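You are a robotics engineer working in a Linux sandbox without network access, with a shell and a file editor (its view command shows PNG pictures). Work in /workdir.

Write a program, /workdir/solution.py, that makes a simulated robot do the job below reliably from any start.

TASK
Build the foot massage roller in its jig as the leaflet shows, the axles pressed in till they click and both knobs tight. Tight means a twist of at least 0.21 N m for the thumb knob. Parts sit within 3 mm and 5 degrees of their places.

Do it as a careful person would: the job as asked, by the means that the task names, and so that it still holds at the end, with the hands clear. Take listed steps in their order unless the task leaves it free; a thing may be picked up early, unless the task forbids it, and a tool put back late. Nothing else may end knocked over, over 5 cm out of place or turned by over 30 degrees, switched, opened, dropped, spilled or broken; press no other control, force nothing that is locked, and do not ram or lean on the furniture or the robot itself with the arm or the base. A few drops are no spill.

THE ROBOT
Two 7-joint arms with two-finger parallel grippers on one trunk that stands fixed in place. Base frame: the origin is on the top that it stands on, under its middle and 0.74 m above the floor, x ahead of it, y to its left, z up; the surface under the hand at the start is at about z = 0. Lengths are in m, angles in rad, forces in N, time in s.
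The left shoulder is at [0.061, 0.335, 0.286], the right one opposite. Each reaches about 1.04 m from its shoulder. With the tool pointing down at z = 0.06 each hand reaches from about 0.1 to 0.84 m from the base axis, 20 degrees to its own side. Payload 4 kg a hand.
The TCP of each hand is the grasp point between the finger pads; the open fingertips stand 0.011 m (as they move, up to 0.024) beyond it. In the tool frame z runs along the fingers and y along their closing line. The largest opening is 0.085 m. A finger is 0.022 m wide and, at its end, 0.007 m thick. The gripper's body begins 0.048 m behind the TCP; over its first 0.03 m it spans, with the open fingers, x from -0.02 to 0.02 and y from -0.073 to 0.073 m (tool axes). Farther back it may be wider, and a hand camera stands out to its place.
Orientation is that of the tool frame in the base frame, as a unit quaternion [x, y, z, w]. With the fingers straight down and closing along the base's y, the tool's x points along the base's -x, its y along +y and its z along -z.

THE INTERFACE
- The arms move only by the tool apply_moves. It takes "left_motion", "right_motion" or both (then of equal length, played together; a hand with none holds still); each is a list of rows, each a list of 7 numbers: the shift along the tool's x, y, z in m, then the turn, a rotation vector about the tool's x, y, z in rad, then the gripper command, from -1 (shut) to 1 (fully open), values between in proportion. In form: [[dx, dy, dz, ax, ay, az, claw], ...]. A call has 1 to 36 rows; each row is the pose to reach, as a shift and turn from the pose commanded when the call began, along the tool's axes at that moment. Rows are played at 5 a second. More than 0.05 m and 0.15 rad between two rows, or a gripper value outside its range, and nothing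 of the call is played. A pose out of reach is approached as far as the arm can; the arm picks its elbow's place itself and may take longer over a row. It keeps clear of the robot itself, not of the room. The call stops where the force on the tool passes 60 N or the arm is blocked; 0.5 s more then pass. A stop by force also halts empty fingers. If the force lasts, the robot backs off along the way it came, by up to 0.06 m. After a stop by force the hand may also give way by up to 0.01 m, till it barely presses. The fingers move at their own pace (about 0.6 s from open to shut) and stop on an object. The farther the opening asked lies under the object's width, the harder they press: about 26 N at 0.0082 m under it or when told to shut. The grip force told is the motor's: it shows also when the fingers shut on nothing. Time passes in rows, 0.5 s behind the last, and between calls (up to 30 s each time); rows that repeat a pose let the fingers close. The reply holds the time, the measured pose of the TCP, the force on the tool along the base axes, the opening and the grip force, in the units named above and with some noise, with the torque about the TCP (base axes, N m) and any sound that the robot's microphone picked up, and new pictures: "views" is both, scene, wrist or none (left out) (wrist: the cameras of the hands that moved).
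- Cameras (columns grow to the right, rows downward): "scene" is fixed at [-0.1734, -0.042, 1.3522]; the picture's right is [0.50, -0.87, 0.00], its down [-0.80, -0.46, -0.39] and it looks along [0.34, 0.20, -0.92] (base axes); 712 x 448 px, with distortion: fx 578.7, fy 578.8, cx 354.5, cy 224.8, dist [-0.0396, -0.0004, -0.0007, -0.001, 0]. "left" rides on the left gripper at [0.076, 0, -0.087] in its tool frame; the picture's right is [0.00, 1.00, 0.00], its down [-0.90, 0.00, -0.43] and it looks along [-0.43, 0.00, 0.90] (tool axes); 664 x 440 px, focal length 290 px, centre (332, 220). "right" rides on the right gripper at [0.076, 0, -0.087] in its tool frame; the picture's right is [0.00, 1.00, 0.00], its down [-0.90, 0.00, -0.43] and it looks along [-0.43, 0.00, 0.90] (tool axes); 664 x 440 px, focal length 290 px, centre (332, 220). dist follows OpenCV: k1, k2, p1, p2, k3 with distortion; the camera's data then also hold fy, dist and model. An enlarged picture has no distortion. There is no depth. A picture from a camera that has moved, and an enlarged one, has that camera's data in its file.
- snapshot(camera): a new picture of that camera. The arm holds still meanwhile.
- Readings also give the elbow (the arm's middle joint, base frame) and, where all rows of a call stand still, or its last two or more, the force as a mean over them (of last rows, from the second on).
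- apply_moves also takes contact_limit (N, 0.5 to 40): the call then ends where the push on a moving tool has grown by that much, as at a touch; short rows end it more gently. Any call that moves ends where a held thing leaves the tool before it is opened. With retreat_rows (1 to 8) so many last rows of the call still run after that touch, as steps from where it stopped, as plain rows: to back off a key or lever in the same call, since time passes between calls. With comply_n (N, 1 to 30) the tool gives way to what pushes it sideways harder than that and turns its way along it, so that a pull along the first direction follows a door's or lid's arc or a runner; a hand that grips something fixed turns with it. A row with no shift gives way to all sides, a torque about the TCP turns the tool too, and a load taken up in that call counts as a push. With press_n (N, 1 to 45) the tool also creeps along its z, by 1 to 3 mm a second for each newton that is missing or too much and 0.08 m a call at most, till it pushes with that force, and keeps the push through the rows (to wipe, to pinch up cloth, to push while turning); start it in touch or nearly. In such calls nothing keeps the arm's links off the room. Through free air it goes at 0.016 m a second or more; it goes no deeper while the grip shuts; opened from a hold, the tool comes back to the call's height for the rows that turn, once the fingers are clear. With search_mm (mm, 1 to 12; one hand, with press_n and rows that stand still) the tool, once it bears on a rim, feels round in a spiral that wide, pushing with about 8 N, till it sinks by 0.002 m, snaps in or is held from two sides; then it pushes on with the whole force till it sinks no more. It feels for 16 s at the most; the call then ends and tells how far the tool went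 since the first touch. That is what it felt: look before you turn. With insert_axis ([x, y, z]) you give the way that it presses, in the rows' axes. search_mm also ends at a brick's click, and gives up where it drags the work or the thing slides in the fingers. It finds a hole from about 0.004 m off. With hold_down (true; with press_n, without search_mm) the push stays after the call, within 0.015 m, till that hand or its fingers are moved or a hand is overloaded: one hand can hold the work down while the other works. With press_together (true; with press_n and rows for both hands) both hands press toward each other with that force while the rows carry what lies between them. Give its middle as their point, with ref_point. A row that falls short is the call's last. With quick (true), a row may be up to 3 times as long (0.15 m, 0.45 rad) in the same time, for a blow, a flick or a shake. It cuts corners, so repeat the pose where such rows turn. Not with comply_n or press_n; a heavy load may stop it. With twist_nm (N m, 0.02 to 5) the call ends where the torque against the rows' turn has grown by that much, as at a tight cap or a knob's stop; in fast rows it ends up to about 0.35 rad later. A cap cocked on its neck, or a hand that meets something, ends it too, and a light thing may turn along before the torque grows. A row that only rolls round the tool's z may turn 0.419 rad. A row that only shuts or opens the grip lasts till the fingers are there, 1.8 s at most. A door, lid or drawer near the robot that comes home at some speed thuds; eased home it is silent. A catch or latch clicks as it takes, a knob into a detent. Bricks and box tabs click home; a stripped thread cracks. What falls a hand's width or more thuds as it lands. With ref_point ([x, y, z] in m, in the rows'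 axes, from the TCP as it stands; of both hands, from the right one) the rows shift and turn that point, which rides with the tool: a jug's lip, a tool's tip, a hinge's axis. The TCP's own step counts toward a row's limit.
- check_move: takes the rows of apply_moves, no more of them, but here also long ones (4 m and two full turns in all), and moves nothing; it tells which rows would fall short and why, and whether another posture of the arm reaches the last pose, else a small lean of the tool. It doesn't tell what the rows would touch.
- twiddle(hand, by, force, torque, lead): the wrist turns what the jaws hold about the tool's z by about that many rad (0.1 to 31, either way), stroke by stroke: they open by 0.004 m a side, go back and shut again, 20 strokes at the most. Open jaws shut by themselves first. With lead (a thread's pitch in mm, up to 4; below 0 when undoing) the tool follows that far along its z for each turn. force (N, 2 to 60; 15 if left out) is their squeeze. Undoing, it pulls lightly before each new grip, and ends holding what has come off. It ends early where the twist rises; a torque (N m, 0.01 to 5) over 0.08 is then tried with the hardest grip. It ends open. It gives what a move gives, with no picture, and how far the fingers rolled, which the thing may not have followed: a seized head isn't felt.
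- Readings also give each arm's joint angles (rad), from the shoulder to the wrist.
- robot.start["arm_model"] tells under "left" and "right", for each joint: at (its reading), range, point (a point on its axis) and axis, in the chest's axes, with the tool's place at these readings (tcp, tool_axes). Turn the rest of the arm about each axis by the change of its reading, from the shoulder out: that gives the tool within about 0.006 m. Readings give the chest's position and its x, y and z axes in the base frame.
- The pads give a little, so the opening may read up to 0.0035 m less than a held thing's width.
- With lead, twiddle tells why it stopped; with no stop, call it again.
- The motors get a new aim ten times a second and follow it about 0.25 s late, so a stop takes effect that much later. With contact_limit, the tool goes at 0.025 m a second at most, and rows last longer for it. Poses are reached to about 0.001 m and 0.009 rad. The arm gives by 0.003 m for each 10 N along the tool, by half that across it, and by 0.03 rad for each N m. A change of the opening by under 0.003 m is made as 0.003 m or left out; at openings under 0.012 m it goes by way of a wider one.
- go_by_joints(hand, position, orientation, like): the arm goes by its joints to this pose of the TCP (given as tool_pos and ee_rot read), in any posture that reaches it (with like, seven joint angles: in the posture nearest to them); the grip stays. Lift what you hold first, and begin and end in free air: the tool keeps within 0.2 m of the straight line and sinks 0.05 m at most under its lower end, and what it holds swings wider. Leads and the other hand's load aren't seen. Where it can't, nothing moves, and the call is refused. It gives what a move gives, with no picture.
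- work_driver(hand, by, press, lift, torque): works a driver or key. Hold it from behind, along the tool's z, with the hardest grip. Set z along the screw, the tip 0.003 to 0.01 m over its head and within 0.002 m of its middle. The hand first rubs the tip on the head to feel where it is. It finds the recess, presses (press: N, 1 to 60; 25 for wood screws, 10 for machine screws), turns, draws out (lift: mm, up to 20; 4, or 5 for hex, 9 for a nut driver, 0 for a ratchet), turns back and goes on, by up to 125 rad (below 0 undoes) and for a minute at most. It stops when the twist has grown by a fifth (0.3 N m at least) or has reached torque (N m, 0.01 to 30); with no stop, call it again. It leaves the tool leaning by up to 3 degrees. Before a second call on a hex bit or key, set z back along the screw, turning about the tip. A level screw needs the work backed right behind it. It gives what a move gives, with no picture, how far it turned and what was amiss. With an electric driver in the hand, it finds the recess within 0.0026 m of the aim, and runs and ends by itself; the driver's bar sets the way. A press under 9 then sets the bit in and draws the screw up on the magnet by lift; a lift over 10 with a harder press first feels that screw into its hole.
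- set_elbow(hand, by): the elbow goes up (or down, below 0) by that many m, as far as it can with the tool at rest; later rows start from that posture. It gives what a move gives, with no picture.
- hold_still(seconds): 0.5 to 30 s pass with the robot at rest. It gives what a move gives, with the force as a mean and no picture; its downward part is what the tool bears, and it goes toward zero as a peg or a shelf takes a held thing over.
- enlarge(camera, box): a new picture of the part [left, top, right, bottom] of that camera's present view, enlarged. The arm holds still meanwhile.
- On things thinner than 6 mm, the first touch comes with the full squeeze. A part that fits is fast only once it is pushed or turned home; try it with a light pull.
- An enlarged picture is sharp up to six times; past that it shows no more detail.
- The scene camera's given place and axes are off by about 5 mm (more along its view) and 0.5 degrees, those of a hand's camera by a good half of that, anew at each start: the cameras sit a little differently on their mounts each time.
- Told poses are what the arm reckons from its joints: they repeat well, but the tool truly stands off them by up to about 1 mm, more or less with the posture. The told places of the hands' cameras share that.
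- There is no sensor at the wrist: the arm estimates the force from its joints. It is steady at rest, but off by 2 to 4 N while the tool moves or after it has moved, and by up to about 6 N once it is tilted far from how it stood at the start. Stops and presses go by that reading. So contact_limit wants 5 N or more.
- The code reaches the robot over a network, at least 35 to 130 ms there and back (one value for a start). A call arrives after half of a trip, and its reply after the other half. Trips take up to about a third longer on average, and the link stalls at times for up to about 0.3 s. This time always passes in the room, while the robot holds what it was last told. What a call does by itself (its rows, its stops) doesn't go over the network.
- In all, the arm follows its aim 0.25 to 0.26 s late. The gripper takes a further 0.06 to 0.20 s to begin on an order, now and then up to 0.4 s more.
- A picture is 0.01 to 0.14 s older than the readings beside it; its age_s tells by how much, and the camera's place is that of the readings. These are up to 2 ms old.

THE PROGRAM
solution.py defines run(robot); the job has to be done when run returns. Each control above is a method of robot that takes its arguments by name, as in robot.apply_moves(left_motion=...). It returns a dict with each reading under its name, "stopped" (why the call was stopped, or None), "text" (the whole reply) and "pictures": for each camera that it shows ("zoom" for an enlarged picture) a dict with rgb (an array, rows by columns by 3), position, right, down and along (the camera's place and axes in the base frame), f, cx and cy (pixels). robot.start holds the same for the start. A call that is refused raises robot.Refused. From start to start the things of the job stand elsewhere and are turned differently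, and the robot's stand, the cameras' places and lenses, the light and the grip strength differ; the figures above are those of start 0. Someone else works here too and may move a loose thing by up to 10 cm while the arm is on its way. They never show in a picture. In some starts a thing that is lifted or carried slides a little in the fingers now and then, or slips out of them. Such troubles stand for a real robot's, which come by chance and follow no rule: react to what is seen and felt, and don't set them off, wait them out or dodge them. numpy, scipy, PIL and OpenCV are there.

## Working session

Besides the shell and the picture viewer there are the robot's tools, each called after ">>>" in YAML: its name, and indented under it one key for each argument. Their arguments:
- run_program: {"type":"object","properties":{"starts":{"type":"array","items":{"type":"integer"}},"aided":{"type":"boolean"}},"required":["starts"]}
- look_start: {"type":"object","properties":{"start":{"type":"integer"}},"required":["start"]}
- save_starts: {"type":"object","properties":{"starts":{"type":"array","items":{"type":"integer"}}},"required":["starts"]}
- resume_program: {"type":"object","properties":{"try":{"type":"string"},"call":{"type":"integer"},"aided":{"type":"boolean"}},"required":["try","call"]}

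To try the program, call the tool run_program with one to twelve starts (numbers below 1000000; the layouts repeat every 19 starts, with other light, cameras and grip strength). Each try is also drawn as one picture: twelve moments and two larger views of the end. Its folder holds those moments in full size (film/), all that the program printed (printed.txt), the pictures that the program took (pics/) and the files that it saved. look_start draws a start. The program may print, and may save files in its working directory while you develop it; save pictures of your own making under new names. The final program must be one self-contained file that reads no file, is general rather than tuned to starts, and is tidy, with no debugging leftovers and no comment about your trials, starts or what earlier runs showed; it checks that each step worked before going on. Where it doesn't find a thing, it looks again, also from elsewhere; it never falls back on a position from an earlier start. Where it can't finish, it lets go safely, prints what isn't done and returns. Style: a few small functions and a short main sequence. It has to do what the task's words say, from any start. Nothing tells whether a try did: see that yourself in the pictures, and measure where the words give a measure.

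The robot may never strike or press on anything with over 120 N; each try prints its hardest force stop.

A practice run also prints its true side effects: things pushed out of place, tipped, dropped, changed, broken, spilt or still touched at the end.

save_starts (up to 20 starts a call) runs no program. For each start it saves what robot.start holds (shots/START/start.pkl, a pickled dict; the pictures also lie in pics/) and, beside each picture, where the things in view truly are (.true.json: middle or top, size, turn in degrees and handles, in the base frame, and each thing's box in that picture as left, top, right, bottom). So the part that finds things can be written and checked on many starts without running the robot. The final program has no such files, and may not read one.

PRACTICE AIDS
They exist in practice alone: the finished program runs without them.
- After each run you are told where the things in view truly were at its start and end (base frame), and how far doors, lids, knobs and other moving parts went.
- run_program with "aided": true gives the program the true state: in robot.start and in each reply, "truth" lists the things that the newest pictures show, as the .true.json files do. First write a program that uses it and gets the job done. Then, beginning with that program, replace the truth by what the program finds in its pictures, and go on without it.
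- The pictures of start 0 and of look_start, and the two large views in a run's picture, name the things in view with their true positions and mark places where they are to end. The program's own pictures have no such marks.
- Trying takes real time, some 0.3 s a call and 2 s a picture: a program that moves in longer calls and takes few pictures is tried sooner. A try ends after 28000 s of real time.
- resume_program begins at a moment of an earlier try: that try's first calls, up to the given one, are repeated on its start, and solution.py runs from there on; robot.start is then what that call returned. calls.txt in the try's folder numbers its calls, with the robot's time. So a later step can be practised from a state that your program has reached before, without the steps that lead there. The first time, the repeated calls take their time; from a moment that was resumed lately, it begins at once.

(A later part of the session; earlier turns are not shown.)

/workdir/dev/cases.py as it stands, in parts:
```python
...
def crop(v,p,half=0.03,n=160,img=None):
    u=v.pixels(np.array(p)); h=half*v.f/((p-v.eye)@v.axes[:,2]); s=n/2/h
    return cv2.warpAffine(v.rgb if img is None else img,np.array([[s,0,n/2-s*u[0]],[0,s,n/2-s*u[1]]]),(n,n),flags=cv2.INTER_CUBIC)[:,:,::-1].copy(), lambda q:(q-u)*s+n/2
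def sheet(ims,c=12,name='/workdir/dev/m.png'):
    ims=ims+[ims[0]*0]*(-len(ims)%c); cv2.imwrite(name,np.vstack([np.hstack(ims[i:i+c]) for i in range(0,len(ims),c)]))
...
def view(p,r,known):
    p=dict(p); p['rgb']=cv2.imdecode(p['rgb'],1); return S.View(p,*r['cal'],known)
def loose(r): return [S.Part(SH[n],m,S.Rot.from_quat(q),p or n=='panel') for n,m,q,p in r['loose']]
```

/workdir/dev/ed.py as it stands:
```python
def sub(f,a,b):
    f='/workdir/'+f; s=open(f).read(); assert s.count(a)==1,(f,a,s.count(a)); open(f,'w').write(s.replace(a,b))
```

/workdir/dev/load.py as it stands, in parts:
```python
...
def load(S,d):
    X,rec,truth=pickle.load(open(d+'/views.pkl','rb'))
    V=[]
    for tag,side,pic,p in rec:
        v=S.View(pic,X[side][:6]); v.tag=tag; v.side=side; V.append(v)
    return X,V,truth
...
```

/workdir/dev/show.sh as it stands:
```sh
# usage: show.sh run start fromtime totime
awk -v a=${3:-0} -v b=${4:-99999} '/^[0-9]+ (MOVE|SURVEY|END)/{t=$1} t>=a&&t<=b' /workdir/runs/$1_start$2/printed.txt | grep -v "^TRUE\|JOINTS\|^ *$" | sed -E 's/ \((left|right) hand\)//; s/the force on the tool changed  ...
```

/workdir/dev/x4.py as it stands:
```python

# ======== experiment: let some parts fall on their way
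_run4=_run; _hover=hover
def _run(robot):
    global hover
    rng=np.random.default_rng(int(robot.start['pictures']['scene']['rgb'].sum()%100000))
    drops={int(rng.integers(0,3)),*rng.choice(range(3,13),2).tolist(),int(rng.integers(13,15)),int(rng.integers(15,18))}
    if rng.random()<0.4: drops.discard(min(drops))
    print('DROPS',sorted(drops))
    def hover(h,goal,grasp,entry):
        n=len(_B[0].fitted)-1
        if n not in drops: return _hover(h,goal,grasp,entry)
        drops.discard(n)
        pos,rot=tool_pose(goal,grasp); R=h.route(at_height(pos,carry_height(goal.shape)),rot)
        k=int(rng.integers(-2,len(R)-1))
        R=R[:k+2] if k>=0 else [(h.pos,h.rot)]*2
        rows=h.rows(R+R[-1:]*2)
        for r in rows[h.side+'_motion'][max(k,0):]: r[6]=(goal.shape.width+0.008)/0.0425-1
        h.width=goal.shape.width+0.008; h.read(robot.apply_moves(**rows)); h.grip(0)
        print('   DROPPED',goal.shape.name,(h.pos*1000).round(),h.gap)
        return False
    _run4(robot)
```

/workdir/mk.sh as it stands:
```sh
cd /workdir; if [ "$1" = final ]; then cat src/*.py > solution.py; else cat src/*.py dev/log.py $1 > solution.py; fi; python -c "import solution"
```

>>> run_program:
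  starts: [95,96,97,98,99,100,101,102,103,104]
  aided: true

```text
start 95: the program ran to its end; ended at 159 s after 145 calls; force stops 0; side effects: none; picture: runs/018_start95/film.png
truly, at the start (base frame, m): side panel middle [0.367, 0.188, 0.034], turned -90.0 degrees; dark studded roller middle [0.414, 0.567, 0.032], turned -93.0 degrees; pale studded roller middle [0.159, 0.44, 0.032], turned -160.0 degrees; dark ribbed roller middle [0.297, 0.428, 0.027], turned -42.0 degrees; pale ribbed roller middle [0.136, 0.368, 0.02], turned 19.0 degrees; pale ribbed roller middle [0.387, 0.515, 0.027], turned 100.0 degrees; dark ribbed roller middle [0.227, 0.442, 0.027], turned -114.0 degrees; pale studded roller middle [0.453, 0.5, 0.032], turned 146.0 degrees; dark studded roller middle [0.24, 0.378, 0.032], turned -102.0 degrees; pale studded roller middle [0.433, 0.412, 0.032], turned -159.0 degrees; spacer sleeve middle [0.362, -0.032, 0.069], turned -90.0 degrees; spacer sleeve middle [0.362, -0.112, 0.069], turned -90.0 degrees; roller axle middle [0.277, -0.012, 0.085], turned -90.0 degrees; roller axle middle [0.277, -0.077, 0.085], turned -90.0 degrees; roller axle middle [0.277, -0.142, 0.085], turned -90.0 degrees; thumb knob middle [0.208, -0.017, 0.025], turned -143.0 degrees
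truly, at the end (base frame, m): side panel middle [0.367, 0.188, 0.034], turned -90.0 degrees; pale studded roller middle [0.099, 0.514, 0.018], turned 3.0 degrees; dark studded roller middle [0.414, 0.567, 0.032], turned -93.0 degrees; pale studded roller middle [0.159, 0.44, 0.032], turned -160.0 degrees; dark ribbed roller middle [0.297, 0.428, 0.027], turned -42.0 degrees; pale ribbed roller middle [0.136, 0.368, 0.02], turned 19.0 degrees; pale ribbed roller middle [0.387, 0.515, 0.027], turned 100.0 degrees; dark ribbed roller middle [0.227, 0.442, 0.027], turned -114.0 degrees; pale studded roller middle [0.453, 0.5, 0.032], turned 146.0 degrees; dark studded roller middle [0.24, 0.378, 0.032], turned -102.0 degrees; pale studded roller middle [0.433, 0.412, 0.032], turned -159.0 degrees; spacer sleeve middle [0.362, -0.032, 0.069], turned -90.0 degrees; spacer sleeve middle [0.362, -0.112, 0.069], turned -90.0 degrees; roller axle middle [0.277, -0.012, 0.085], turned -90.0 degrees; roller axle middle [0.277, -0.077, 0.085], turned -90.0 degrees; roller axle middle [0.277, -0.142, 0.085], turned -90.0 degrees

start 96: the program ran to its end; ended at 157 s after 144 calls; force stops 0; side effects: none; picture: runs/018_start96/film.png
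truly, at the start (base frame, m): side panel middle [0.417, 0.188, 0.034], turned -90.0 degrees; pale studded roller middle [0.159, 0.507, 0.018], turned 146.0 degrees; dark studded roller middle [0.489, 0.51, 0.032], turned 78.0 degrees; dark ribbed roller middle [0.352, 0.429, 0.027], turned -114.0 degrees; pale ribbed roller middle [0.265, 0.377, 0.027], turned 58.0 degrees; pale ribbed roller middle [0.454, 0.578, 0.027], turned 87.0 degrees; dark ribbed roller middle [0.232, 0.46, 0.027], turned 20.0 degrees; pale studded roller middle [0.376, 0.556, 0.032], turned -115.0 degrees; dark studded roller middle [0.157, 0.355, 0.017], turned -90.0 degrees; pale studded roller middle [0.474, 0.438, 0.032], turned 84.0 degrees; spacer sleeve middle [0.412, -0.032, 0.069], turned -90.0 degrees; spacer sleeve middle [0.412, -0.112, 0.069], turned -90.0 degrees; roller axle middle [0.327, -0.012, 0.085], turned -90.0 degrees; roller axle middle [0.327, -0.077, 0.085], turned -90.0 degrees; roller axle middle [0.327, -0.142, 0.085], turned -90.0 degrees; thumb knob middle [0.158, -0.021, 0.011], turned 165.0 degrees
truly, at the end (base frame, m): side panel middle [0.417, 0.188, 0.034], turned -90.0 degrees; pale studded roller middle [0.159, 0.507, 0.018], turned 146.0 degrees; dark studded roller middle [0.489, 0.51, 0.032], turned 78.0 degrees; pale studded roller middle [0.181, 0.598, 0.024], turned -111.0 degrees; dark ribbed roller middle [0.352, 0.429, 0.027], turned -114.0 degrees; pale ribbed roller middle [0.265, 0.377, 0.027], turned 58.0 degrees; pale ribbed roller middle [0.454, 0.578, 0.027], turned 87.0 degrees; dark ribbed roller middle [0.232, 0.46, 0.027], turned 20.0 degrees; pale studded roller middle [0.376, 0.556, 0.032], turned -115.0 degrees; dark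 studded roller middle [0.157, 0.355, 0.017], turned -90.0 degrees; pale studded roller middle [0.474, 0.438, 0.032], turned 84.0 degrees; spacer sleeve middle [0.412, -0.032, 0.069], turned -90.0 degrees; spacer sleeve middle [0.412, -0.112, 0.069], turned -90.0 degrees; roller axle middle [0.327, -0.012, 0.085], turned -90.0 degrees; roller axle middle [0.327, -0.077, 0.085], turned -90.0 degrees; roller axle middle [0.327, -0.142, 0.085], turned -90.0 degrees

start 97: the program ran to its end; ended at 153 s after 145 calls; force stops 0; side effects: none; picture: runs/018_start97/film.png
truly, at the start (base frame, m): side panel middle [0.367, 0.238, 0.034], turned -90.0 degrees; pale studded roller middle [0.123, 0.635, 0.018], turned -177.0 degrees; dark studded roller middle [0.433, 0.473, 0.032], turned -128.0 degrees; pale studded roller middle [0.192, 0.482, 0.032], turned -90.0 degrees; dark ribbed roller middle [0.321, 0.474, 0.027], turned 28.0 degrees; pale ribbed roller middle [0.272, 0.414, 0.027], turned -90.0 degrees; pale ribbed roller middle [0.324, 0.532, 0.027], turned -82.0 degrees; dark ribbed roller middle [0.222, 0.566, 0.027], turned -108.0 degrees; pale studded roller middle [0.326, 0.612, 0.032], turned -32.0 degrees; dark studded roller middle [0.125, 0.408, 0.018], turned 158.0 degrees; pale studded roller middle [0.401, 0.612, 0.032], turned -47.0 degrees; spacer sleeve middle [0.362, 0.018, 0.069], turned -90.0 degrees; spacer sleeve middle [0.362, -0.062, 0.069], turned -90.0 degrees; roller axle middle [0.277, 0.038, 0.085], turned -90.0 degrees; roller axle middle [0.277, -0.027, 0.085], turned -90.0 degrees; roller axle middle [0.277, -0.092, 0.085], turned -90.0 degrees
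truly, at the end (base frame, m): side panel middle [0.367, 0.238, 0.034], turned -90.0 degrees; pale studded roller middle [0.123, 0.635, 0.018], turned -177.0 degrees; dark studded roller middle [0.433, 0.473, 0.032], turned -128.0 degrees; pale studded roller middle [0.192, 0.482, 0.032], turned -90.0 degrees; dark ribbed roller middle [0.321, 0.474, 0.027], turned 28.0 degrees; pale ribbed roller middle [0.272, 0.414, 0.027], turned -90.0 degrees; pale ribbed roller middle [0.324, 0.532, 0.027], turned -82.0 degrees; dark ribbed roller middle [0.222, 0.566, 0.027], turned -108.0 degrees; pale studded roller middle [0.326, 0.612, 0.032], turned -32.0 degrees; dark studded roller middle [0.125, 0.408, 0.018], turned 158.0 degrees; pale studded roller middle [0.401, 0.612, 0.032], turned -47.0 degrees; spacer sleeve middle [0.362, 0.018, 0.069], turned -90.0 degrees; spacer sleeve middle [0.362, -0.062, 0.069], turned -90.0 degrees; roller axle middle [0.277, 0.038, 0.085], turned -90.0 degrees; roller axle middle [0.277, -0.027, 0.085], turned -90.0 degrees; roller axle middle [0.277, -0.092, 0.085], turned -90.0 degrees

start 98: the program ran to its end; ended at 166 s after 147 calls; force stops 0; side effects: none; picture: runs/018_start98/film.png
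truly, at the start (base frame, m): side panel middle [0.417, 0.088, 0.034], turned -90.0 degrees; dark studded roller middle [0.475, 0.356, 0.032], turned 32.0 degrees; pale studded roller middle [0.166, 0.324, 0.017], turned 81.0 degrees; dark ribbed roller middle [0.38, 0.353, 0.027], turned 61.0 degrees; pale ribbed roller middle [0.281, 0.25, 0.027], turned 150.0 degrees; pale ribbed roller middle [0.406, 0.435, 0.027], turned -172.0 degrees; dark ribbed roller middle [0.3, 0.363, 0.027], turned -68.0 degrees; pale studded roller middle [0.323, 0.435, 0.032], turned -91.0 degrees; dark studded roller middle [0.214, 0.243, 0.032], turned 95.0 degrees; pale studded roller middle [0.489, 0.417, 0.032], turned -109.0 degrees; spacer sleeve middle [0.412, -0.132, 0.069], turned -90.0 degrees; spacer sleeve middle [0.412, -0.212, 0.069], turned -90.0 degrees; roller axle middle [0.327, -0.112, 0.085], turned -90.0 degrees; roller axle middle [0.327, -0.177, 0.085], turned -90.0 degrees; roller axle middle [0.327, -0.242, 0.085], turned -90.0 degrees; thumb knob middle [0.203, -0.119, 0.025], turned 47.0 degrees
truly, at the end (base frame, m): side panel middle [0.417, 0.088, 0.034], turned -90.0 degrees; pale studded roller middle [0.176, 0.474, 0.018], turned -136.0 degrees; dark studded roller middle [0.475, 0.356, 0.032], turned 32.0 degrees; pale studded roller middle [0.166, 0.324, 0.017], turned 81.0 degrees; dark ribbed roller middle [0.38, 0.353, 0.027], turned 61.0 degrees; pale ribbed roller middle [0.281, 0.25, 0.027], turned 150.0 degrees; pale ribbed roller middle [0.406, 0.435, 0.027], turned -172.0 degrees; dark ribbed roller middle [0.3, 0.363, 0.027], turned -68.0 degrees; pale studded roller middle [0.323, 0.435, 0.032], turned -91.0 degrees; dark studded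 roller middle [0.214, 0.243, 0.032], turned 95.0 degrees; pale studded roller middle [0.489, 0.417, 0.032], turned -109.0 degrees; spacer sleeve middle [0.412, -0.132, 0.069], turned -90.0 degrees; spacer sleeve middle [0.412, -0.212, 0.069], turned -90.0 degrees; roller axle middle [0.327, -0.112, 0.085], turned -90.0 degrees; roller axle middle [0.327, -0.177, 0.085], turned -90.0 degrees; roller axle middle [0.327, -0.242, 0.085], turned -90.0 degrees

start 99: the program ran to its end; ended at 157 s after 145 calls; force stops 0; side effects: none; picture: runs/018_start99/film.png
truly, at the start (base frame, m): side panel middle [0.417, 0.188, 0.034], turned -90.0 degrees; pale studded roller middle [0.283, 0.577, 0.032], turned -164.0 degrees; dark studded roller middle [0.387, 0.541, 0.032], turned 176.0 degrees; pale studded roller middle [0.151, 0.441, 0.018], turned 159.0 degrees; dark ribbed roller middle [0.367, 0.476, 0.027], turned 163.0 degrees; pale ribbed roller middle [0.31, 0.344, 0.027], turned -176.0 degrees; pale ribbed roller middle [0.449, 0.579, 0.027], turned -74.0 degrees; dark ribbed roller middle [0.163, 0.543, 0.013], turned 54.0 degrees; pale studded roller middle [0.448, 0.49, 0.032], turned 82.0 degrees; dark studded roller middle [0.178, 0.365, 0.018], turned 116.0 degrees; pale studded roller middle [0.352, 0.597, 0.032], turned -97.0 degrees; spacer sleeve middle [0.412, -0.032, 0.069], turned -90.0 degrees; spacer sleeve middle [0.412, -0.112, 0.069], turned -90.0 degrees; roller axle middle [0.327, -0.012, 0.085], turned -90.0 degrees; roller axle middle [0.327, -0.077, 0.085], turned -90.0 degrees; roller axle middle [0.327, -0.142, 0.085], turned -90.0 degrees
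truly, at the end (base frame, m): side panel middle [0.417, 0.188, 0.034], turned -90.0 degrees; pale studded roller middle [0.283, 0.577, 0.032], turned -164.0 degrees; dark studded roller middle [0.387, 0.541, 0.032], turned 176.0 degrees; pale studded roller middle [0.151, 0.441, 0.018], turned 159.0 degrees; dark ribbed roller middle [0.367, 0.476, 0.027], turned 163.0 degrees; pale ribbed roller middle [0.31, 0.344, 0.027], turned -176.0 degrees; pale ribbed roller middle [0.449, 0.579, 0.027], turned -74.0 degrees; dark ribbed roller middle [0.163, 0.543, 0.013], turned 54.0 degrees; pale studded roller middle [0.448, 0.49, 0.032], turned 82.0 degrees; dark studded roller middle [0.178, 0.365, 0.018], turned 116.0 degrees; pale studded roller middle [0.352, 0.597, 0.032], turned -97.0 degrees; spacer sleeve middle [0.412, -0.032, 0.069], turned -90.0 degrees; spacer sleeve middle [0.412, -0.112, 0.069], turned -90.0 degrees; roller axle middle [0.327, -0.012, 0.085], turned -90.0 degrees; roller axle middle [0.327, -0.077, 0.085], turned -90.0 degrees; roller axle middle [0.327, -0.142, 0.085], turned -90.0 degrees

start 100: the program ran to its end; ended at 155 s after 144 calls; force stops 0; side effects: none; picture: runs/018_start100/film.png
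truly, at the start (base frame, m): side panel middle [0.417, 0.188, 0.034], turned -90.0 degrees; pale studded roller middle [0.161, 0.543, 0.017], turned 89.0 degrees; dark studded roller middle [0.428, 0.442, 0.032], turned 8.0 degrees; pale studded roller middle [0.163, 0.429, 0.017], turned -87.0 degrees; dark ribbed roller middle [0.336, 0.416, 0.027], turned -1.0 degrees; pale ribbed roller middle [0.322, 0.364, 0.027], turned -90.0 degrees; pale ribbed roller middle [0.44, 0.593, 0.027], turned 98.0 degrees; dark ribbed roller middle [0.272, 0.461, 0.027], turned 127.0 degrees; pale studded roller middle [0.36, 0.565, 0.032], turned 70.0 degrees; dark studded roller middle [0.155, 0.361, 0.018], turned 127.0 degrees; pale studded roller middle [0.476, 0.499, 0.032], turned -34.0 degrees; spacer sleeve middle [0.412, -0.032, 0.069], turned -90.0 degrees; spacer sleeve middle [0.412, -0.112, 0.069], turned -90.0 degrees; roller axle middle [0.327, -0.012, 0.085], turned -90.0 degrees; roller axle middle [0.327, -0.077, 0.085], turned -90.0 degrees; roller axle middle [0.327, -0.142, 0.085], turned -90.0 degrees
truly, at the end (base frame, m): side panel middle [0.417, 0.188, 0.034], turned -90.0 degrees; pale studded roller middle [0.161, 0.543, 0.017], turned 89.0 degrees; dark studded roller middle [0.428, 0.442, 0.032], turned 8.0 degrees; pale studded roller middle [0.163, 0.429, 0.017], turned -87.0 degrees; dark ribbed roller middle [0.336, 0.416, 0.027], turned -1.0 degrees; pale ribbed roller middle [0.322, 0.364, 0.027], turned -90.0 degrees; pale ribbed roller middle [0.44, 0.593, 0.027], turned 98.0 degrees; dark ribbed roller middle [0.272, 0.461, 0.027], turned 127.0 degrees; pale studded roller middle [0.36, 0.565, 0.032], turned 70.0 degrees; dark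 studded roller middle [0.155, 0.361, 0.018], turned 127.0 degrees; pale studded roller middle [0.476, 0.499, 0.032], turned -34.0 degrees; spacer sleeve middle [0.412, -0.032, 0.069], turned -90.0 degrees; spacer sleeve middle [0.412, -0.112, 0.069], turned -90.0 degrees; roller axle middle [0.327, -0.012, 0.085], turned -90.0 degrees; roller axle middle [0.327, -0.077, 0.085], turned -90.0 degrees; roller axle middle [0.327, -0.142, 0.085], turned -90.0 degrees

start 101: the program ran to its end; ended at 189 s after 157 calls; force stops 0; side effects: none; picture: runs/018_start101/film.png
truly, at the start (base frame, m): side panel middle [0.417, -0.012, 0.034], turned -90.0 degrees; pale studded roller middle [0.164, 0.238, 0.018], turned 115.0 degrees; dark studded roller middle [0.494, 0.214, 0.032], turned 43.0 degrees; pale studded roller middle [0.222, 0.314, 0.032], turned -132.0 degrees; dark ribbed roller middle [0.355, 0.323, 0.027], turned 114.0 degrees; pale ribbed roller middle [0.269, 0.151, 0.027], turned 159.0 degrees; pale ribbed roller middle [0.463, 0.299, 0.027], turned 18.0 degrees; dark ribbed roller middle [0.151, 0.347, 0.013], turned -29.0 degrees; pale studded roller middle [0.43, 0.36, 0.032], turned -167.0 degrees; dark studded roller middle [0.16, 0.2, 0.017], turned 95.0 degrees; pale studded roller middle [0.357, 0.384, 0.032], turned 96.0 degrees; spacer sleeve middle [0.412, -0.232, 0.069], turned -90.0 degrees; spacer sleeve middle [0.412, -0.312, 0.069], turned -90.0 degrees; roller axle middle [0.327, -0.212, 0.085], turned -90.0 degrees; roller axle middle [0.327, -0.277, 0.085], turned -90.0 degrees; roller axle middle [0.327, -0.342, 0.085], turned -90.0 degrees
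truly, at the end (base frame, m): side panel middle [0.417, -0.012, 0.034], turned -90.0 degrees; pale studded roller middle [0.164, 0.238, 0.018], turned 115.0 degrees; dark studded roller middle [0.494, 0.214, 0.032], turned 43.0 degrees; pale studded roller middle [0.222, 0.314, 0.032], turned -132.0 degrees; dark ribbed roller middle [0.355, 0.323, 0.027], turned 114.0 degrees; pale ribbed roller middle [0.269, 0.151, 0.027], turned 159.0 degrees; pale ribbed roller middle [0.463, 0.299, 0.027], turned 18.0 degrees; dark ribbed roller middle [0.151, 0.347, 0.013], turned -29.0 degrees; pale studded roller middle [0.43, 0.36, 0.032], turned -167.0 degrees; dark studded roller middle [0.16, 0.2, 0.017], turned 95.0 degrees; pale studded roller middle [0.357, 0.384, 0.032], turned 96.0 degrees; spacer sleeve middle [0.412, -0.232, 0.069], turned -90.0 degrees; spacer sleeve middle [0.412, -0.312, 0.069], turned -90.0 degrees; roller axle middle [0.327, -0.212, 0.085], turned -90.0 degrees; roller axle middle [0.327, -0.277, 0.085], turned -90.0 degrees; roller axle middle [0.327, -0.342, 0.085], turned -90.0 degrees

start 102: the program ran to its end; ended at 165 s after 147 calls; force stops 0; side effects: none; picture: runs/018_start102/film.png
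truly, at the start (base frame, m): side panel middle [0.417, 0.188, 0.034], turned -90.0 degrees; pale studded roller middle [0.161, 0.523, 0.018], turned -121.0 degrees; dark studded roller middle [0.409, 0.57, 0.032], turned 90.0 degrees; pale studded roller middle [0.214, 0.414, 0.032], turned 163.0 degrees; dark ribbed roller middle [0.449, 0.424, 0.027], turned 60.0 degrees; pale ribbed roller middle [0.322, 0.364, 0.027], turned -90.0 degrees; pale ribbed roller middle [0.354, 0.574, 0.027], turned -65.0 degrees; dark ribbed roller middle [0.239, 0.598, 0.027], turned -173.0 degrees; pale studded roller middle [0.467, 0.508, 0.032], turned 39.0 degrees; dark studded roller middle [0.167, 0.351, 0.017], turned -92.0 degrees; pale studded roller middle [0.322, 0.432, 0.032], turned -90.0 degrees; spacer sleeve middle [0.412, -0.032, 0.069], turned -90.0 degrees; spacer sleeve middle [0.412, -0.112, 0.069], turned -90.0 degrees; roller axle middle [0.327, -0.012, 0.085], turned -90.0 degrees; roller axle middle [0.327, -0.077, 0.085], turned -90.0 degrees; roller axle middle [0.327, -0.142, 0.085], turned -90.0 degrees
truly, at the end (base frame, m): side panel middle [0.417, 0.188, 0.034], turned -90.0 degrees; pale studded roller middle [0.161, 0.523, 0.018], turned -121.0 degrees; dark studded roller middle [0.409, 0.57, 0.032], turned 90.0 degrees; pale studded roller middle [0.214, 0.414, 0.032], turned 163.0 degrees; dark ribbed roller middle [0.449, 0.424, 0.027], turned 60.0 degrees; pale ribbed roller middle [0.322, 0.364, 0.027], turned -90.0 degrees; pale ribbed roller middle [0.354, 0.574, 0.027], turned -65.0 degrees; dark ribbed roller middle [0.239, 0.598, 0.027], turned -173.0 degrees; pale studded roller middle [0.467, 0.508, 0.032], turned 39.0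 degrees; dark studded roller middle [0.167, 0.351, 0.017], turned -92.0 degrees; pale studded roller middle [0.322, 0.432, 0.032], turned -90.0 degrees; spacer sleeve middle [0.412, -0.032, 0.069], turned -90.0 degrees; spacer sleeve middle [0.412, -0.112, 0.069], turned -90.0 degrees; roller axle middle [0.327, -0.012, 0.085], turned -90.0 degrees; roller axle middle [0.327, -0.077, 0.085], turned -90.0 degrees; roller axle middle [0.327, -0.142, 0.085], turned -90.0 degrees

start 103: the program ran to its end; ended at 167 s after 151 calls; force stops 0; side effects: none; picture: runs/018_start103/film.png
truly, at the start (base frame, m): side panel middle [0.417, 0.288, 0.034], turned -90.0 degrees; dark studded roller middle [0.345, 0.524, 0.032], turned -47.0 degrees; pale studded roller middle [0.271, 0.67, 0.032], turned 74.0 degrees; dark ribbed roller middle [0.478, 0.605, 0.027], turned 145.0 degrees; pale ribbed roller middle [0.322, 0.464, 0.027], turned -90.0 degrees; pale ribbed roller middle [0.473, 0.535, 0.027], turned 1.0 degrees; dark ribbed roller middle [0.208, 0.539, 0.027], turned -23.0 degrees; pale studded roller middle [0.415, 0.642, 0.032], turned -71.0 degrees; dark studded roller middle [0.143, 0.46, 0.018], turned 38.0 degrees; pale studded roller middle [0.405, 0.561, 0.032], turned -167.0 degrees; spacer sleeve middle [0.412, 0.068, 0.069], turned -90.0 degrees; spacer sleeve middle [0.412, -0.012, 0.069], turned -90.0 degrees; roller axle middle [0.327, 0.088, 0.085], turned -90.0 degrees; roller axle middle [0.327, 0.023, 0.085], turned -90.0 degrees; roller axle middle [0.327, -0.042, 0.085], turned -90.0 degrees; thumb knob middle [0.215, 0.063, 0.025], turned -76.0 degrees
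truly, at the end (base frame, m): side panel middle [0.417, 0.288, 0.034], turned -90.0 degrees; pale studded roller middle [0.159, 0.683, 0.018], turned -160.0 degrees; dark studded roller middle [0.345, 0.524, 0.032], turned -47.0 degrees; pale studded roller middle [0.271, 0.67, 0.032], turned 74.0 degrees; dark ribbed roller middle [0.478, 0.605, 0.027], turned 145.0 degrees; pale ribbed roller middle [0.322, 0.464, 0.027], turned -90.0 degrees; pale ribbed roller middle [0.473, 0.535, 0.027], turned 1.0 degrees; dark ribbed roller middle [0.208, 0.539, 0.027], turned -23.0 degrees; pale studded roller middle [0.415, 0.642, 0.032], turned -71.0 degrees; dark studded roller middle [0.143, 0.46, 0.018], turned 38.0 degrees; pale studded roller middle [0.405, 0.561, 0.032], turned -167.0 degrees; spacer sleeve middle [0.412, 0.068, 0.069], turned -90.0 degrees; spacer sleeve middle [0.412, -0.012, 0.069], turned -90.0 degrees; roller axle middle [0.327, 0.088, 0.085], turned -90.0 degrees; roller axle middle [0.327, 0.023, 0.085], turned -90.0 degrees; roller axle middle [0.327, -0.042, 0.085], turned -90.0 degrees

start 104: the program ran to its end; ended at 153 s after 143 calls; force stops 0; side effects: none; picture: runs/018_start104/film.png
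truly, at the start (base frame, m): side panel middle [0.417, 0.188, 0.034], turned -90.0 degrees; pale studded roller middle [0.161, 0.516, 0.018], turned -36.0 degrees; dark studded roller middle [0.383, 0.552, 0.032], turned 104.0 degrees; pale studded roller middle [0.298, 0.498, 0.032], turned -89.0 degrees; dark ribbed roller middle [0.491, 0.454, 0.027], turned -59.0 degrees; pale ribbed roller middle [0.15, 0.348, 0.013], turned -153.0 degrees; pale ribbed roller middle [0.366, 0.475, 0.027], turned -64.0 degrees; dark ribbed roller middle [0.162, 0.453, 0.013], turned -121.0 degrees; pale studded roller middle [0.322, 0.568, 0.032], turned -90.0 degrees; dark studded roller middle [0.242, 0.364, 0.032], turned -90.0 degrees; pale studded roller middle [0.349, 0.418, 0.032], turned 177.0 degrees; spacer sleeve middle [0.412, -0.032, 0.069], turned -90.0 degrees; spacer sleeve middle [0.412, -0.112, 0.069], turned -90.0 degrees; roller axle middle [0.327, -0.012, 0.085], turned -90.0 degrees; roller axle middle [0.327, -0.077, 0.085], turned -90.0 degrees; roller axle middle [0.327, -0.142, 0.085], turned -90.0 degrees
truly, at the end (base frame, m): side panel middle [0.417, 0.188, 0.034], turned -90.0 degrees; pale studded roller middle [0.161, 0.516, 0.018], turned -36.0 degrees; dark studded roller middle [0.383, 0.552, 0.032], turned 104.0 degrees; pale studded roller middle [0.298, 0.498, 0.032], turned -89.0 degrees; dark ribbed roller middle [0.491, 0.454, 0.027], turned -59.0 degrees; pale ribbed roller middle [0.15, 0.348, 0.013], turned -153.0 degrees; pale ribbed roller middle [0.366, 0.475, 0.027], turned -64.0 degrees; dark ribbed roller middle [0.162, 0.453, 0.013], turned -121.0 degrees; pale studded roller middle [0.322, 0.568, 0.032], turned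 -90.0 degrees; dark studded roller middle [0.242, 0.364, 0.032], turned -90.0 degrees; pale studded roller middle [0.349, 0.418, 0.032], turned 177.0 degrees; spacer sleeve middle [0.412, -0.032, 0.069], turned -90.0 degrees; spacer sleeve middle [0.412, -0.112, 0.069], turned -90.0 degrees; roller axle middle [0.327, -0.012, 0.085], turned -90.0 degrees; roller axle middle [0.327, -0.077, 0.085], turned -90.0 degrees; roller axle middle [0.327, -0.142, 0.085], turned -90.0 degrees
```

```bash
cd /workdir; sh dev/show.sh 018 95 | tail -32; cat runs/018_*/printed.txt | grep "   no \|   seen" | awk '{print $1, $NF}' | sort -k1,1 -k2,2n | awk '$1=="no"||$2>0.9' | tr '\n' ';'; for d in runs/018_*; do grep -c "  seen" $d/printed.txt; done | tr '\n' ' '
```

```text
 seen [0.164 0.328] 4 pale ribbed roller [164.1 327.7 27.3] 0.48
 seen [0.19 0.38] 4 studded roller [191.2 380. 31.7] 0.67
 seen [0.21 0.224] 4 pale studded roller [210.5 225.1 31.7] 0.49
 seen [0.232 0.312] 3 pale studded roller [230.2 313.1 31.7] 0.55
79 SURVEY 0.05 -0.28
 seen [-0.016 -0.206] 4 knob [-14.9 -205.3 25. ] 0.53
 seen [0.014 -0.362] 4 knob [14.3 -363.4 25. ] 0.64
 seen [0.056 -0.33 ] 4 axle [54.5 -330.3 30.5] 0.35
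 seen [0.138 -0.3 ] 4 sleeve [139.1 -299.8 69. ] 0.48
 seen [0.138 -0.22 ] 4 sleeve [139.1 -219.8 69. ] 0.45
 seen [0.054 -0.264] 4 axle [54. -265.1 30.7] 0.4
 seen [0.054 -0.2 ] 4 axle [53.8 -200. 29.8] 0.54
CRASH Traceback (most recent call last):
 File "solution.py", line 1175, in run
 try: _run(robot)
 ~~~~^^^^^^^
 File "solution.py", line 1209, in _run
 _run4(robot)
 ~~~~~^^^^^^^
 File "solution.py", line 1092, in run
 bench.fit(*steps[0])
 ~~~~~~~~~^^^^^^^^^^^
 File "solution.py", line 1052, in fit
 move = self.next_move(goal)
 File "solution.py", line 1114, in g
 if after: after(r,*a,**k)
 ~~~~~^^^^^^^^^^
 File "solution.py", line 1127, in _move
 print(f'{_t():.0f} MOVE',m.hand.side,_p(m.source[0]),'lean',round(np.degrees(LEANS[m.source[1][0]%25])),*(['shift',m.source[1][0]//25]*(m.source[1][0]>24)),*(['NARROW']*(m.opening<m.part.shape.width+0.01)),'he
 ~~~~~~~~~~~~~~~~~~~~~~~~~~~~^^~~~~~~~~~~~~~~~~~~
TypeError: can't multiply sequence by non-int of type 'numpy.bool'
138 END
no 1.83;seen 0.91;seen 0.91;seen 0.93;17 17 17 17 17 17 17 17 17 17 
```

```bash
cd /workdir/dev; python - <<'E'
from ed import sub
sub('dev/log.py',"*(m.source[1][0]>24))","*int(m.source[1][0]>24))")
sub('dev/log.py',"        if after: after(r,*a,**k)\n","        try:\n            if after: after(r,*a,**k)\n        except Exception: print('LOGERR',traceback.format_exc()[-300:])\n")
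E
cat > x5.py <<'E'
_leaflet=leaflet
def leaflet(): return _leaflet()[:3]
E
sed 's/^    print(.DROPS.*/    drops={0,1,2}/' x4.py > /tmp/x.py; cat x5.py >> /tmp/x.py; cd ..; sh mk.sh /tmp/x.py; rm -rf runs/018_*
```

```text
(no output)
```

>>> run_program:
  starts: [95,101]
  aided: true

```text
start 95: the program ran to its end; ended at 798 s after 542 calls; force stops 0; side effects: none; picture: runs/019_start95/film.png
truly, at the start (base frame, m): side panel middle [0.367, 0.188, 0.034], turned -90.0 degrees; dark studded roller middle [0.414, 0.567, 0.032], turned -93.0 degrees; pale studded roller middle [0.159, 0.44, 0.032], turned -160.0 degrees; dark ribbed roller middle [0.297, 0.428, 0.027], turned -42.0 degrees; pale ribbed roller middle [0.136, 0.368, 0.02], turned 19.0 degrees; pale ribbed roller middle [0.387, 0.515, 0.027], turned 100.0 degrees; dark ribbed roller middle [0.227, 0.442, 0.027], turned -114.0 degrees; pale studded roller middle [0.453, 0.5, 0.032], turned 146.0 degrees; dark studded roller middle [0.24, 0.378, 0.032], turned -102.0 degrees; pale studded roller middle [0.433, 0.412, 0.032], turned -159.0 degrees; spacer sleeve middle [0.362, -0.032, 0.069], turned -90.0 degrees; spacer sleeve middle [0.362, -0.112, 0.069], turned -90.0 degrees; roller axle middle [0.277, -0.012, 0.085], turned -90.0 degrees; roller axle middle [0.277, -0.077, 0.085], turned -90.0 degrees; roller axle middle [0.277, -0.142, 0.085], turned -90.0 degrees; thumb knob middle [0.208, -0.017, 0.025], turned -143.0 degrees
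truly, at the end (base frame, m): side panel middle [0.367, 0.188, 0.034], turned -90.0 degrees; pale studded roller middle [0.099, 0.514, 0.018], turned 3.0 degrees; dark studded roller middle [0.414, 0.567, 0.032], turned -93.0 degrees; pale studded roller middle [0.159, 0.44, 0.032], turned -160.0 degrees; dark ribbed roller middle [0.297, 0.428, 0.027], turned -42.0 degrees; pale ribbed roller middle [0.136, 0.368, 0.02], turned 19.0 degrees; pale ribbed roller middle [0.387, 0.515, 0.027], turned 100.0 degrees; dark ribbed roller middle [0.227, 0.442, 0.027], turned -114.0 degrees; pale studded roller middle [0.453, 0.5, 0.032], turned 146.0 degrees; dark studded roller middle [0.24, 0.378, 0.032], turned -102.0 degrees; pale studded roller middle [0.433, 0.412, 0.032], turned -159.0 degrees; spacer sleeve middle [0.362, -0.032, 0.069], turned -90.0 degrees; spacer sleeve middle [0.362, -0.112, 0.069], turned -90.0 degrees; roller axle middle [0.233, 0.188, 0.085], turned 75.0 degrees; roller axle middle [0.233, 0.234, 0.085], turned -48.0 degrees; roller axle middle [0.276, -0.053, 0.037], turned 177.0 degrees

start 101: the program ran to its end; ended at 578 s after 445 calls; force stops 0; side effects: none; picture: runs/019_start101/film.png
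truly, at the start (base frame, m): side panel middle [0.417, -0.012, 0.034], turned -90.0 degrees; pale studded roller middle [0.164, 0.238, 0.018], turned 115.0 degrees; dark studded roller middle [0.494, 0.214, 0.032], turned 43.0 degrees; pale studded roller middle [0.222, 0.314, 0.032], turned -132.0 degrees; dark ribbed roller middle [0.355, 0.323, 0.027], turned 114.0 degrees; pale ribbed roller middle [0.269, 0.151, 0.027], turned 159.0 degrees; pale ribbed roller middle [0.463, 0.299, 0.027], turned 18.0 degrees; dark ribbed roller middle [0.151, 0.347, 0.013], turned -29.0 degrees; pale studded roller middle [0.43, 0.36, 0.032], turned -167.0 degrees; dark studded roller middle [0.16, 0.2, 0.017], turned 95.0 degrees; pale studded roller middle [0.357, 0.384, 0.032], turned 96.0 degrees; spacer sleeve middle [0.412, -0.232, 0.069], turned -90.0 degrees; spacer sleeve middle [0.412, -0.312, 0.069], turned -90.0 degrees; roller axle middle [0.327, -0.212, 0.085], turned -90.0 degrees; roller axle middle [0.327, -0.277, 0.085], turned -90.0 degrees; roller axle middle [0.327, -0.342, 0.085], turned -90.0 degrees
truly, at the end (base frame, m): side panel middle [0.42, -0.012, 0.034], turned -89.0 degrees; pale studded roller middle [0.164, 0.238, 0.018], turned 115.0 degrees; dark studded roller middle [0.494, 0.214, 0.032], turned 43.0 degrees; pale studded roller middle [0.222, 0.314, 0.032], turned -132.0 degrees; dark ribbed roller middle [0.355, 0.323, 0.027], turned 114.0 degrees; pale ribbed roller middle [0.269, 0.151, 0.027], turned 159.0 degrees; pale ribbed roller middle [0.463, 0.299, 0.027], turned 18.0 degrees; dark ribbed roller middle [0.151, 0.347, 0.013], turned -29.0 degrees; pale studded roller middle [0.43, 0.36, 0.032], turned -167.0 degrees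; dark studded roller middle [0.16, 0.2, 0.017], turned 95.0 degrees; pale studded roller middle [0.357, 0.384, 0.032], turned 96.0 degrees; spacer sleeve middle [0.412, -0.232, 0.069], turned -90.0 degrees; spacer sleeve middle [0.412, -0.312, 0.069], turned -90.0 degrees; roller axle middle [0.283, -0.012, 0.085], turned -160.0 degrees; roller axle middle [0.283, 0.034, 0.085], turned -30.0 degrees; roller axle middle [0.283, -0.058, 0.085], turned -9.0 degrees
```

```bash
cd /workdir; sh dev/show.sh 019 95 100; sh dev/show.sh 019 101 130
```

```text
139 MOVE right axle [54.3 -200.2 30.1] lean 0 head 60 -> GOAL [11. 46. 32.] head 75
 again [0.1 0.2 0. ] 0.45
 DROPPED axle [52. -96. 284.] 0.0
 LOWER FAILED inf [51.5 -96. 284.2] 0.0 [1.1 0.4 0. 1.4 -0. 1.3 0.1]
171 SURVEY 0.05 -0.10
 seen [0.053 -0.002] 4 axle [57.6 -106.8 22. ] ax [-0. 1. -0.02] 0.64
 no [-0.126 0.18 ] 2 axle [-109.9 165.1 113.7] ax [-0.1 0.07 -0.99] inf
 truly roller axle [57. -54. 21.] 91 err [0.3 0.4 -0.3]
214 MOVE left axle [54.4 -265.4 30.6] lean 8 head 300 -> GOAL [11. 46. 32.] head 330
 again [0.8 0. 0. ] 0.38
 play 238.5 l [13.5 44.3 113.8] err 2.6 0.00 cl8 F [-0.9, 0.7, 0.8] gap 0.0097 ["stopped in row 8: CONTACT] 
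 lowered 1.6 [13.5 44.3 113.8] 0.0097 [0.7 0.2 0.3 2.4 -0.1 0.6 0.1]
 play 240.4 l [13.6 43.9 112.7] err 1.2 0.00 {'press_n': 25} F [-3.4, 2.7, 25.1] gap 0.0097 ['heard: snap'] 
244 MOVE left axle [55. -330.4 31.2] lean 8 head 300 -> GOAL [11. 0. 32.] head 315
 again [0.7 -0.2 0. ] 0.4
 DROPPED axle [71. -252. 284.] 0.0
 LOWER FAILED inf [71.1 -251.6 284.3] 0.0 [1.1 0.5 0.1 1.3 -0. 1.5 -0. ]
262 SURVEY 0.07 -0.25
 no [0.272 -0.264] 4 axle [272.5 -247.2 20.6] ax [0.24 -0.95 -0.18] inf
 no [0.293 -0.418] 3 axle [289.8 -411.6 22. ] ax [-0.06 1. -0.02] inf
 truly roller axle [55. -242. 37.] 91 err [-68.9 36.5 -12. ]
285 MOVE right axle [57.6 -106.8 22. ] ax [-0. 1. -0.02] lean -74 shift 1 NARROW head 0 -> rest [205. -201. 22.] [0. 1. -0.] head 0
 again [-0.3 -0.4 0. ] 0.92
 play 315.7 r [57.2 -78.3 73.2] err 26.4 0.00 {} F [-1.8, -1.3, -0.5] gap 0.0 ['stopped in row 3: the held thing left the tool] [1.182, 0.869, 0.007, 1.342, 0.117, 1.21, 0.34]
 PICK FAILED gap 0.0
319 SURVEY 0.06 -0.08
 seen [0.059 -0.102] 4 axle [63.4 -107.8 22. ] ax [-0.02 1. -0.02] 0.62
 no [-0.165 -0.138] 3 axle [-175.2 -149.9 88.2] ax [-0.35 0.02 -0.94] inf
 truly roller axle [62. -55. 21.] 91 err [0.2 0.4 -0.3]
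 truly roller axle [55. -242. 37.] 91 err [-68.9 36.5 -12. ]
363 MOVE right axle [63.4 -107.8 22. ] ax [-0.02 1. -0.02] lean -74 shift 1 head 0 -> rest [205. -201. 22.] [0. 1. -0.] head 0
 again [-0.1 -0.3 0. ] 0.92
 play 404.8 r [204.6 -171.9 45.1] err 6.5 0.00 cl6 F [-0.4, -1.3, 0.3] gap 0.0097 ["stopped in row 15: CONTACT] 
411 SURVEY 0.20 -0.17
 seen [0.202 -0.197] 4 axle [203.6 -200.8 22. ] ax [-0. 1. -0.02] 0.52
 no [0.278 -0.29 ] 3 axle [271.7 -258. 22. ] ax [0.17 -0.98 -0.02] inf
 no [0.27 -0.252] 4 axle [262.3 -230.5 47.6] ax [0.26 -0.86 -0.43] inf
 truly roller axle [204. -146. 20.] 91 err [-0.2 -1.2 0.7]
 truly roller axle [55. -240. 37.] 91 err [-68.8 34.8 -12. ]
431 MOVE left axle [203.6 -200.8 22. ] ax [-0. 1. -0.02] lean 58 head 180 -> GOAL [11. 0. 32.] head 30
 again [0.5 0.3 0. ] 0.82
 lowered 1.4 [30. 10.8 108.8] 0.0097 [-0. 0.8 -0. 2. -0.4 1.3 -0.2]
 play 487.2 l [10.9 0.1 175.8] err 3.8 0.00 cl8 F [0.4, 0.6, 3.1] gap 0.0 ["stopped in row 7: CONTACT] 
 play 489.4 l [12.8 -0.9 174.4] err 2.6 0.01 {'press_n': 35} F [-2.6, 3.8, 34.1] gap 0.0 ['heard: snap'] 
 play 490.3 l [11.8 0.1 197.5] err 12.6 0.01 {} F [-1.1, -0.7, 0.2] gap 0.0 [] [0.438, -0.044, -0.229, 2.299, -0.012, 0.881, -1.18]
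 proud -0.6
490 SURVEY 0.05 -0.28
 no [0.264 -0.326] 4 axle [281.6 -316.1 25.9] ax [0.21 -0.95 -0.23] inf
 no [-0.125 -0.549] 3 axle [-125.7 -548.9 -15.9] inf
 truly roller axle [55. -240. 37.] 91 err [-68.8 34.8 -12. ]
530 SURVEY 0.10 0.00
 no [-0.103 0.123] 4 axle [-103.7 114.1 52.4] ax [-0.26 0.39 -0.88] inf
 truly roller axle [55. -242. 37.] 91 err [-68.9 36.5 -12. ]
574 SURVEY -0.10 -0.15
 no [-0.31 -0.026] 3 axle [-320.4 -4.4 5.3] ax [-0.45 0.11 0.89] inf
 truly roller axle [55. -242. 37.] 91 err [-68.9 36.5 -12. ]
601 SURVEY 0.12 -0.36
 no [0.289 -0.314] 4 axle [287.9 -311.6 14.4] ax [0.12 -0.99 -0.06] inf
 no [0.295 -0.368] 4 axle [295.2 -355.4 9.4] ax [-0.22 0.97 0.1 ] inf
 no [0.166 -0.521] 2 axle [168.4 -513.4 33.9] ax [0.03 -0.99 -0.15] 1.6
 truly roller axle [55. -240. 37.] 91 err [-68.8 34.8 -12. ]
644 SURVEY -0.10 -0.40
 play 671.2 r [-169.4 -660.5 322.5] err 28.2 0.06 {} F [-0.2, 1.1, -0.2] gap 0.0853 [] [0.244, -0.773, 1.365, 1.932, 0.145, 1.801, 1.321]
 play 696.0 r [-230. -300.4 365.1] err 68.7 0.23 {} F [-1.8, -0.7, -0.8] gap 0.0853 [] [2.196, 0.047, 0.077, 1.705, 0.183, 1.754, -1.632]
 no [0.171 -0.573] 2 axle [196.5 -565.6 -9.9] ax [-0.09 -0.98 0.16] inf
 truly roller axle [55. -240. 37.] 91 err [-68.8 34.8 -12. ]
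696 SURVEY 0.05 0.28
 truly roller axle [55. -242. 37.] 91 err [-68.9 36.5 -12. ]
726 SURVEY -0.10 0.10
 REFUSED go_by_joints it found no way there; nothing moved
 play 734.2 l [-195.5 -82.1 342.8] err 203.4 0.79 {} F [0.5, 1.5, -1.9] gap 0.0853 [] [-0.424, -0.415, -1.883, 1.651, -0.031, 1.803, -1.543]
 REFUSED go_by_joints it found no way there; nothing moved
 no [-0.115 0.143] 4 axle [-111. 123.8 101.1] ax [-0.05 0.03 -1. ] inf
 truly roller axle [55. -242. 37.] 91 err [-68.9 36.5 -12. ]
Stopped at the axle: it was not found. Not fitted: axle
780 END
150 MOVE right axle [55.7 -200.1 30.5] lean 0 head 30 -> GOAL [11. 46. 32.] head 75
 again [0.2 0.1 0. ] 0.51
 DROPPED axle [10. 46. 283.] 0.0
 LOWER FAILED inf [10.3 45.8 282.9] 0.0 [0.9 0.3 -0.2 1.6 0.1 1.3 0.2]
183 SURVEY 0.01 0.05
 seen [0.101 0.144] 4 axle [70.3 44.8 22. ] ax [0.3 0.95 -0.02] 0.56
 truly roller axle [87. 96. 21.] 91 err [-0.2 -0.4 -0.3]
206 MOVE right axle [55.6 -265.1 30.2] lean 0 head 15 -> GOAL [11. 46. 32.] head 75
 again [0.4 0.1 0. ] 0.55
 lowered -0.1 [11. 46.6 109.9] 0.0096 [0.8 0.6 -0.3 1.8 0.3 0.8 0.1]
 play 231.2 r [11.6 46.7 108.4] err 1.6 0.00 {'press_n': 25} F [-2.6, -4.7, 25.7] gap 0.0096 ['heard: snap'] 
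 play 234.2 r [10.7 45.8 127.1] err 11.2 0.00 {} F [-0.8, -0.2, -2.2] gap 0.0195 [] [0.784, 0.524, -0.337, 1.841, 0.236, 0.806, 0.065]
235 MOVE right axle [55.8 -330.2 30.4] lean 0 head 0 -> GOAL [11. 0. 32.] head 60
 again [0.6 -0.1 0. ] 0.49
 DROPPED axle [54. -68. 283.] 0.0
 LOWER FAILED inf [53.8 -68.2 283.3] 0.0 [0.5 0.2 -0.3 1.7 0.1 1.2 0. ]
255 SURVEY 0.05 -0.07
 seen [0.043 0.027] 4 axle [113.6 -45.1 23.5] ax [-0.68 0.73 0.09] 0.6
 no [0.172 -0.085] 4 axle [161.5 -91.6 28.3] ax [-0.7 0.71 -0.03] inf
 no [0.262 -0.255] 3 axle [269.9 -245.1 21.3] ax [0.35 -0.89 -0.28] inf
 truly roller axle [76. -6. 26.] 85 err [0.8 -0.5 2.1]
278 MOVE left axle [70.3 44.8 22. ] ax [0.3 0.95 -0.02] lean 58 head 180 -> GOAL [11. 0. 32.] head 210
 again [0.2 -0.6 0. ] 0.69
 lowered 0.8 [-8.6 -11. 108.2] 0.0096 [1.3 1. -0.5 1.7 1.1 1.6 0.2]
 play 343.6 l [12.4 -1.1 174.6] err 1.3 0.01 {'press_n': 35} F [-1.8, 7.0, 31.9] gap 0.0 ['heard: snap'] 
 play 344.6 l [11.5 -0.1 194.2] err 15.9 0.01 {} F [-0.6, -0.6, -0.4] gap 0.0 [] [0.347, 0.538, -0.951, 1.785, 0.499, 1.077, 1.143]
 proud -0.4
345 MOVE left axle [113.6 -45.1 23.5] ax [-0.68 0.73 0.09] lean 106 head 180 -> rest [78. 77. 22.] [0. 1. -0.] head 180
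 again [-0.7 -0.3 0. ] 0.66
 play 362.8 l [75.5 -6.3 86.4] err 20.2 0.01 {} F [0.4, -1.0, -1.0] gap 0.0 ['stopped in row 3: the held thing left the tool] [1.082, 0.855, 0.393, 1.405, -0.281, 1.306, 0.182]
 PICK FAILED gap 0.0
366 SURVEY 0.08 -0.01
 seen [0.041 0.028] 4 axle [31. 43.6 35.2] ax [0.68 -0.73 -0.1 ] 0.78
 no [0.168 -0.074] 4 axle [160.1 -93.2 38.9] ax [-0.65 0.72 -0.23] inf
 truly roller axle [76. -6. 26.] 85 err [-8.6 10.4 4. ]
388 MOVE right axle [31. 43.6 35.2] ax [0.68 -0.73 -0.1 ] lean 58 head 180 -> GOAL [11. -46. 32.] head 330
 again [0.1 -0.2 0. ] 1.03
 DROPPED axle [66. -29. 284.] 0.0
 LOWER FAILED inf [66.3 -28.6 284.3] 0.0 [0.2 0.5 -0.2 1.6 -0.6 1.5 1.2]
432 SURVEY 0.07 -0.03
 seen [0.105 -0.077] 4 axle [107.6 -80. 22. ] ax [-0.45 0.89 -0.02] 0.53
 no [0.135 -0.119] 4 axle [70.7 -9. 20.4] ax [0.52 -0.85 0.09] 2.11
 seen [0.078 -0.027] 4 axle [32. 66.6 22. ] ax [0.46 -0.89 -0.02] 0.97
 truly roller axle [83. -32. 21.] 91 err [0.1 -0.5 -0.3]
455 MOVE right axle [107.6 -80. 22. ] ax [-0.45 0.89 -0.02] lean 106 head 180 -> rest [205. -147. 22.] [-0. -1. -0.] head 180
 again [-0.1 -0.1 0. ] 0.7
 play 484.5 r [204.7 -201.6 44.1] err 6.2 0.00 cl6 F [-0.6, 1.7, 2.2] gap 0.0099 ["stopped in row 15: CONTACT] 
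491 SURVEY 0.20 -0.20
 no [0.295 -0.4 ] 4 axle [291.7 -393. 22. ] ax [-0.1 0.99 -0.02] inf
 seen [0.206 -0.141] 4 axle [202.4 -145.8 22. ] ax [-0. -1. -0.02] 0.61
 no [0.257 -0.482] 2 axle [379.8 -473.4 22. ] ax [-1. -0.06 -0.02] 1.56
 truly roller axle [202. -199. 21.] 91 err [0.2 0. -0.3]
515 MOVE right axle [202.4 -145.8 22. ] ax [-0. -1. -0.02] lean 58 head 180 -> GOAL [11. -46. 32.] head 330
 again [-0.1 0.1 0. ] 0.51
 lowered 0.5 [30.9 -57.3 107.9] 0.0099 [0.3 0.9 0. 1.7 -0.7 1.4 -0.4]
 play 554.8 r [11.6 -46. 176.2] err 4.2 0.00 cl8 F [-0.5, 0.1, 1.4] gap 0.0 ["stopped in row 7: CONTACT] 
 play 557.0 r [12.7 -45.4 175. ] err 1.7 0.00 {'press_n': 35} F [-4.1, -4.8, 35.2] gap 0.0 ['heard: snap'] 
 play 558.0 r [10.5 -46.1 195.3] err 14.9 0.01 {} F [-1.8, 0.9, -1.2] gap 0.0 [] [1.002, 0.237, 0.145, 1.983, -0.042, 0.922, -1.363]
 proud 0.0
563 END
```

```bash
cd /workdir/dev; cat >> cases.py <<'E'
def surveys(run,start):
    return {round(r['time']):r for r in pickle.load(open(f'/workdir/runs/{run}_start{start}/rec.pkl','rb')) if r['kind']=='survey'}
def near(R,t): return R[min(R,key=lambda k:abs(k-t))]
def zooms(r,c,d=0.05):
    p0=min((p for p,_ in r['zoom']),key=lambda p:np.linalg.norm((p-c)[:2]),default=None)
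    return [view(q,r,loose(r)) for p,q in r['zoom'] if np.all(p==p0) and np.linalg.norm((p-c)[:2])<d]
E
cat > t26.py <<'E'
from cases import *
r=near(surveys('019',95),285); c=np.array([0.055,-0.242,0.037]); W=[view(p,r,loose(r)) for p in r['wide']]; ims=[]
for v in W: ims.append(crop(v,c,0.1,250)[0])
r=near(surveys('019',101),388); c=np.array([0.076,-0.006,0.026]); Z=zooms(r,c)
for v in Z: ims.append(crop(v,c,0.08,250)[0])
for v in Z: ims.append(crop(v,c,0.08,250,np.dstack([np.clip(v.pale*500,0,255).astype(np.uint8)]*3))[0])
sheet(ims,4)
E
python t26.py
```

```text
(no output)
```

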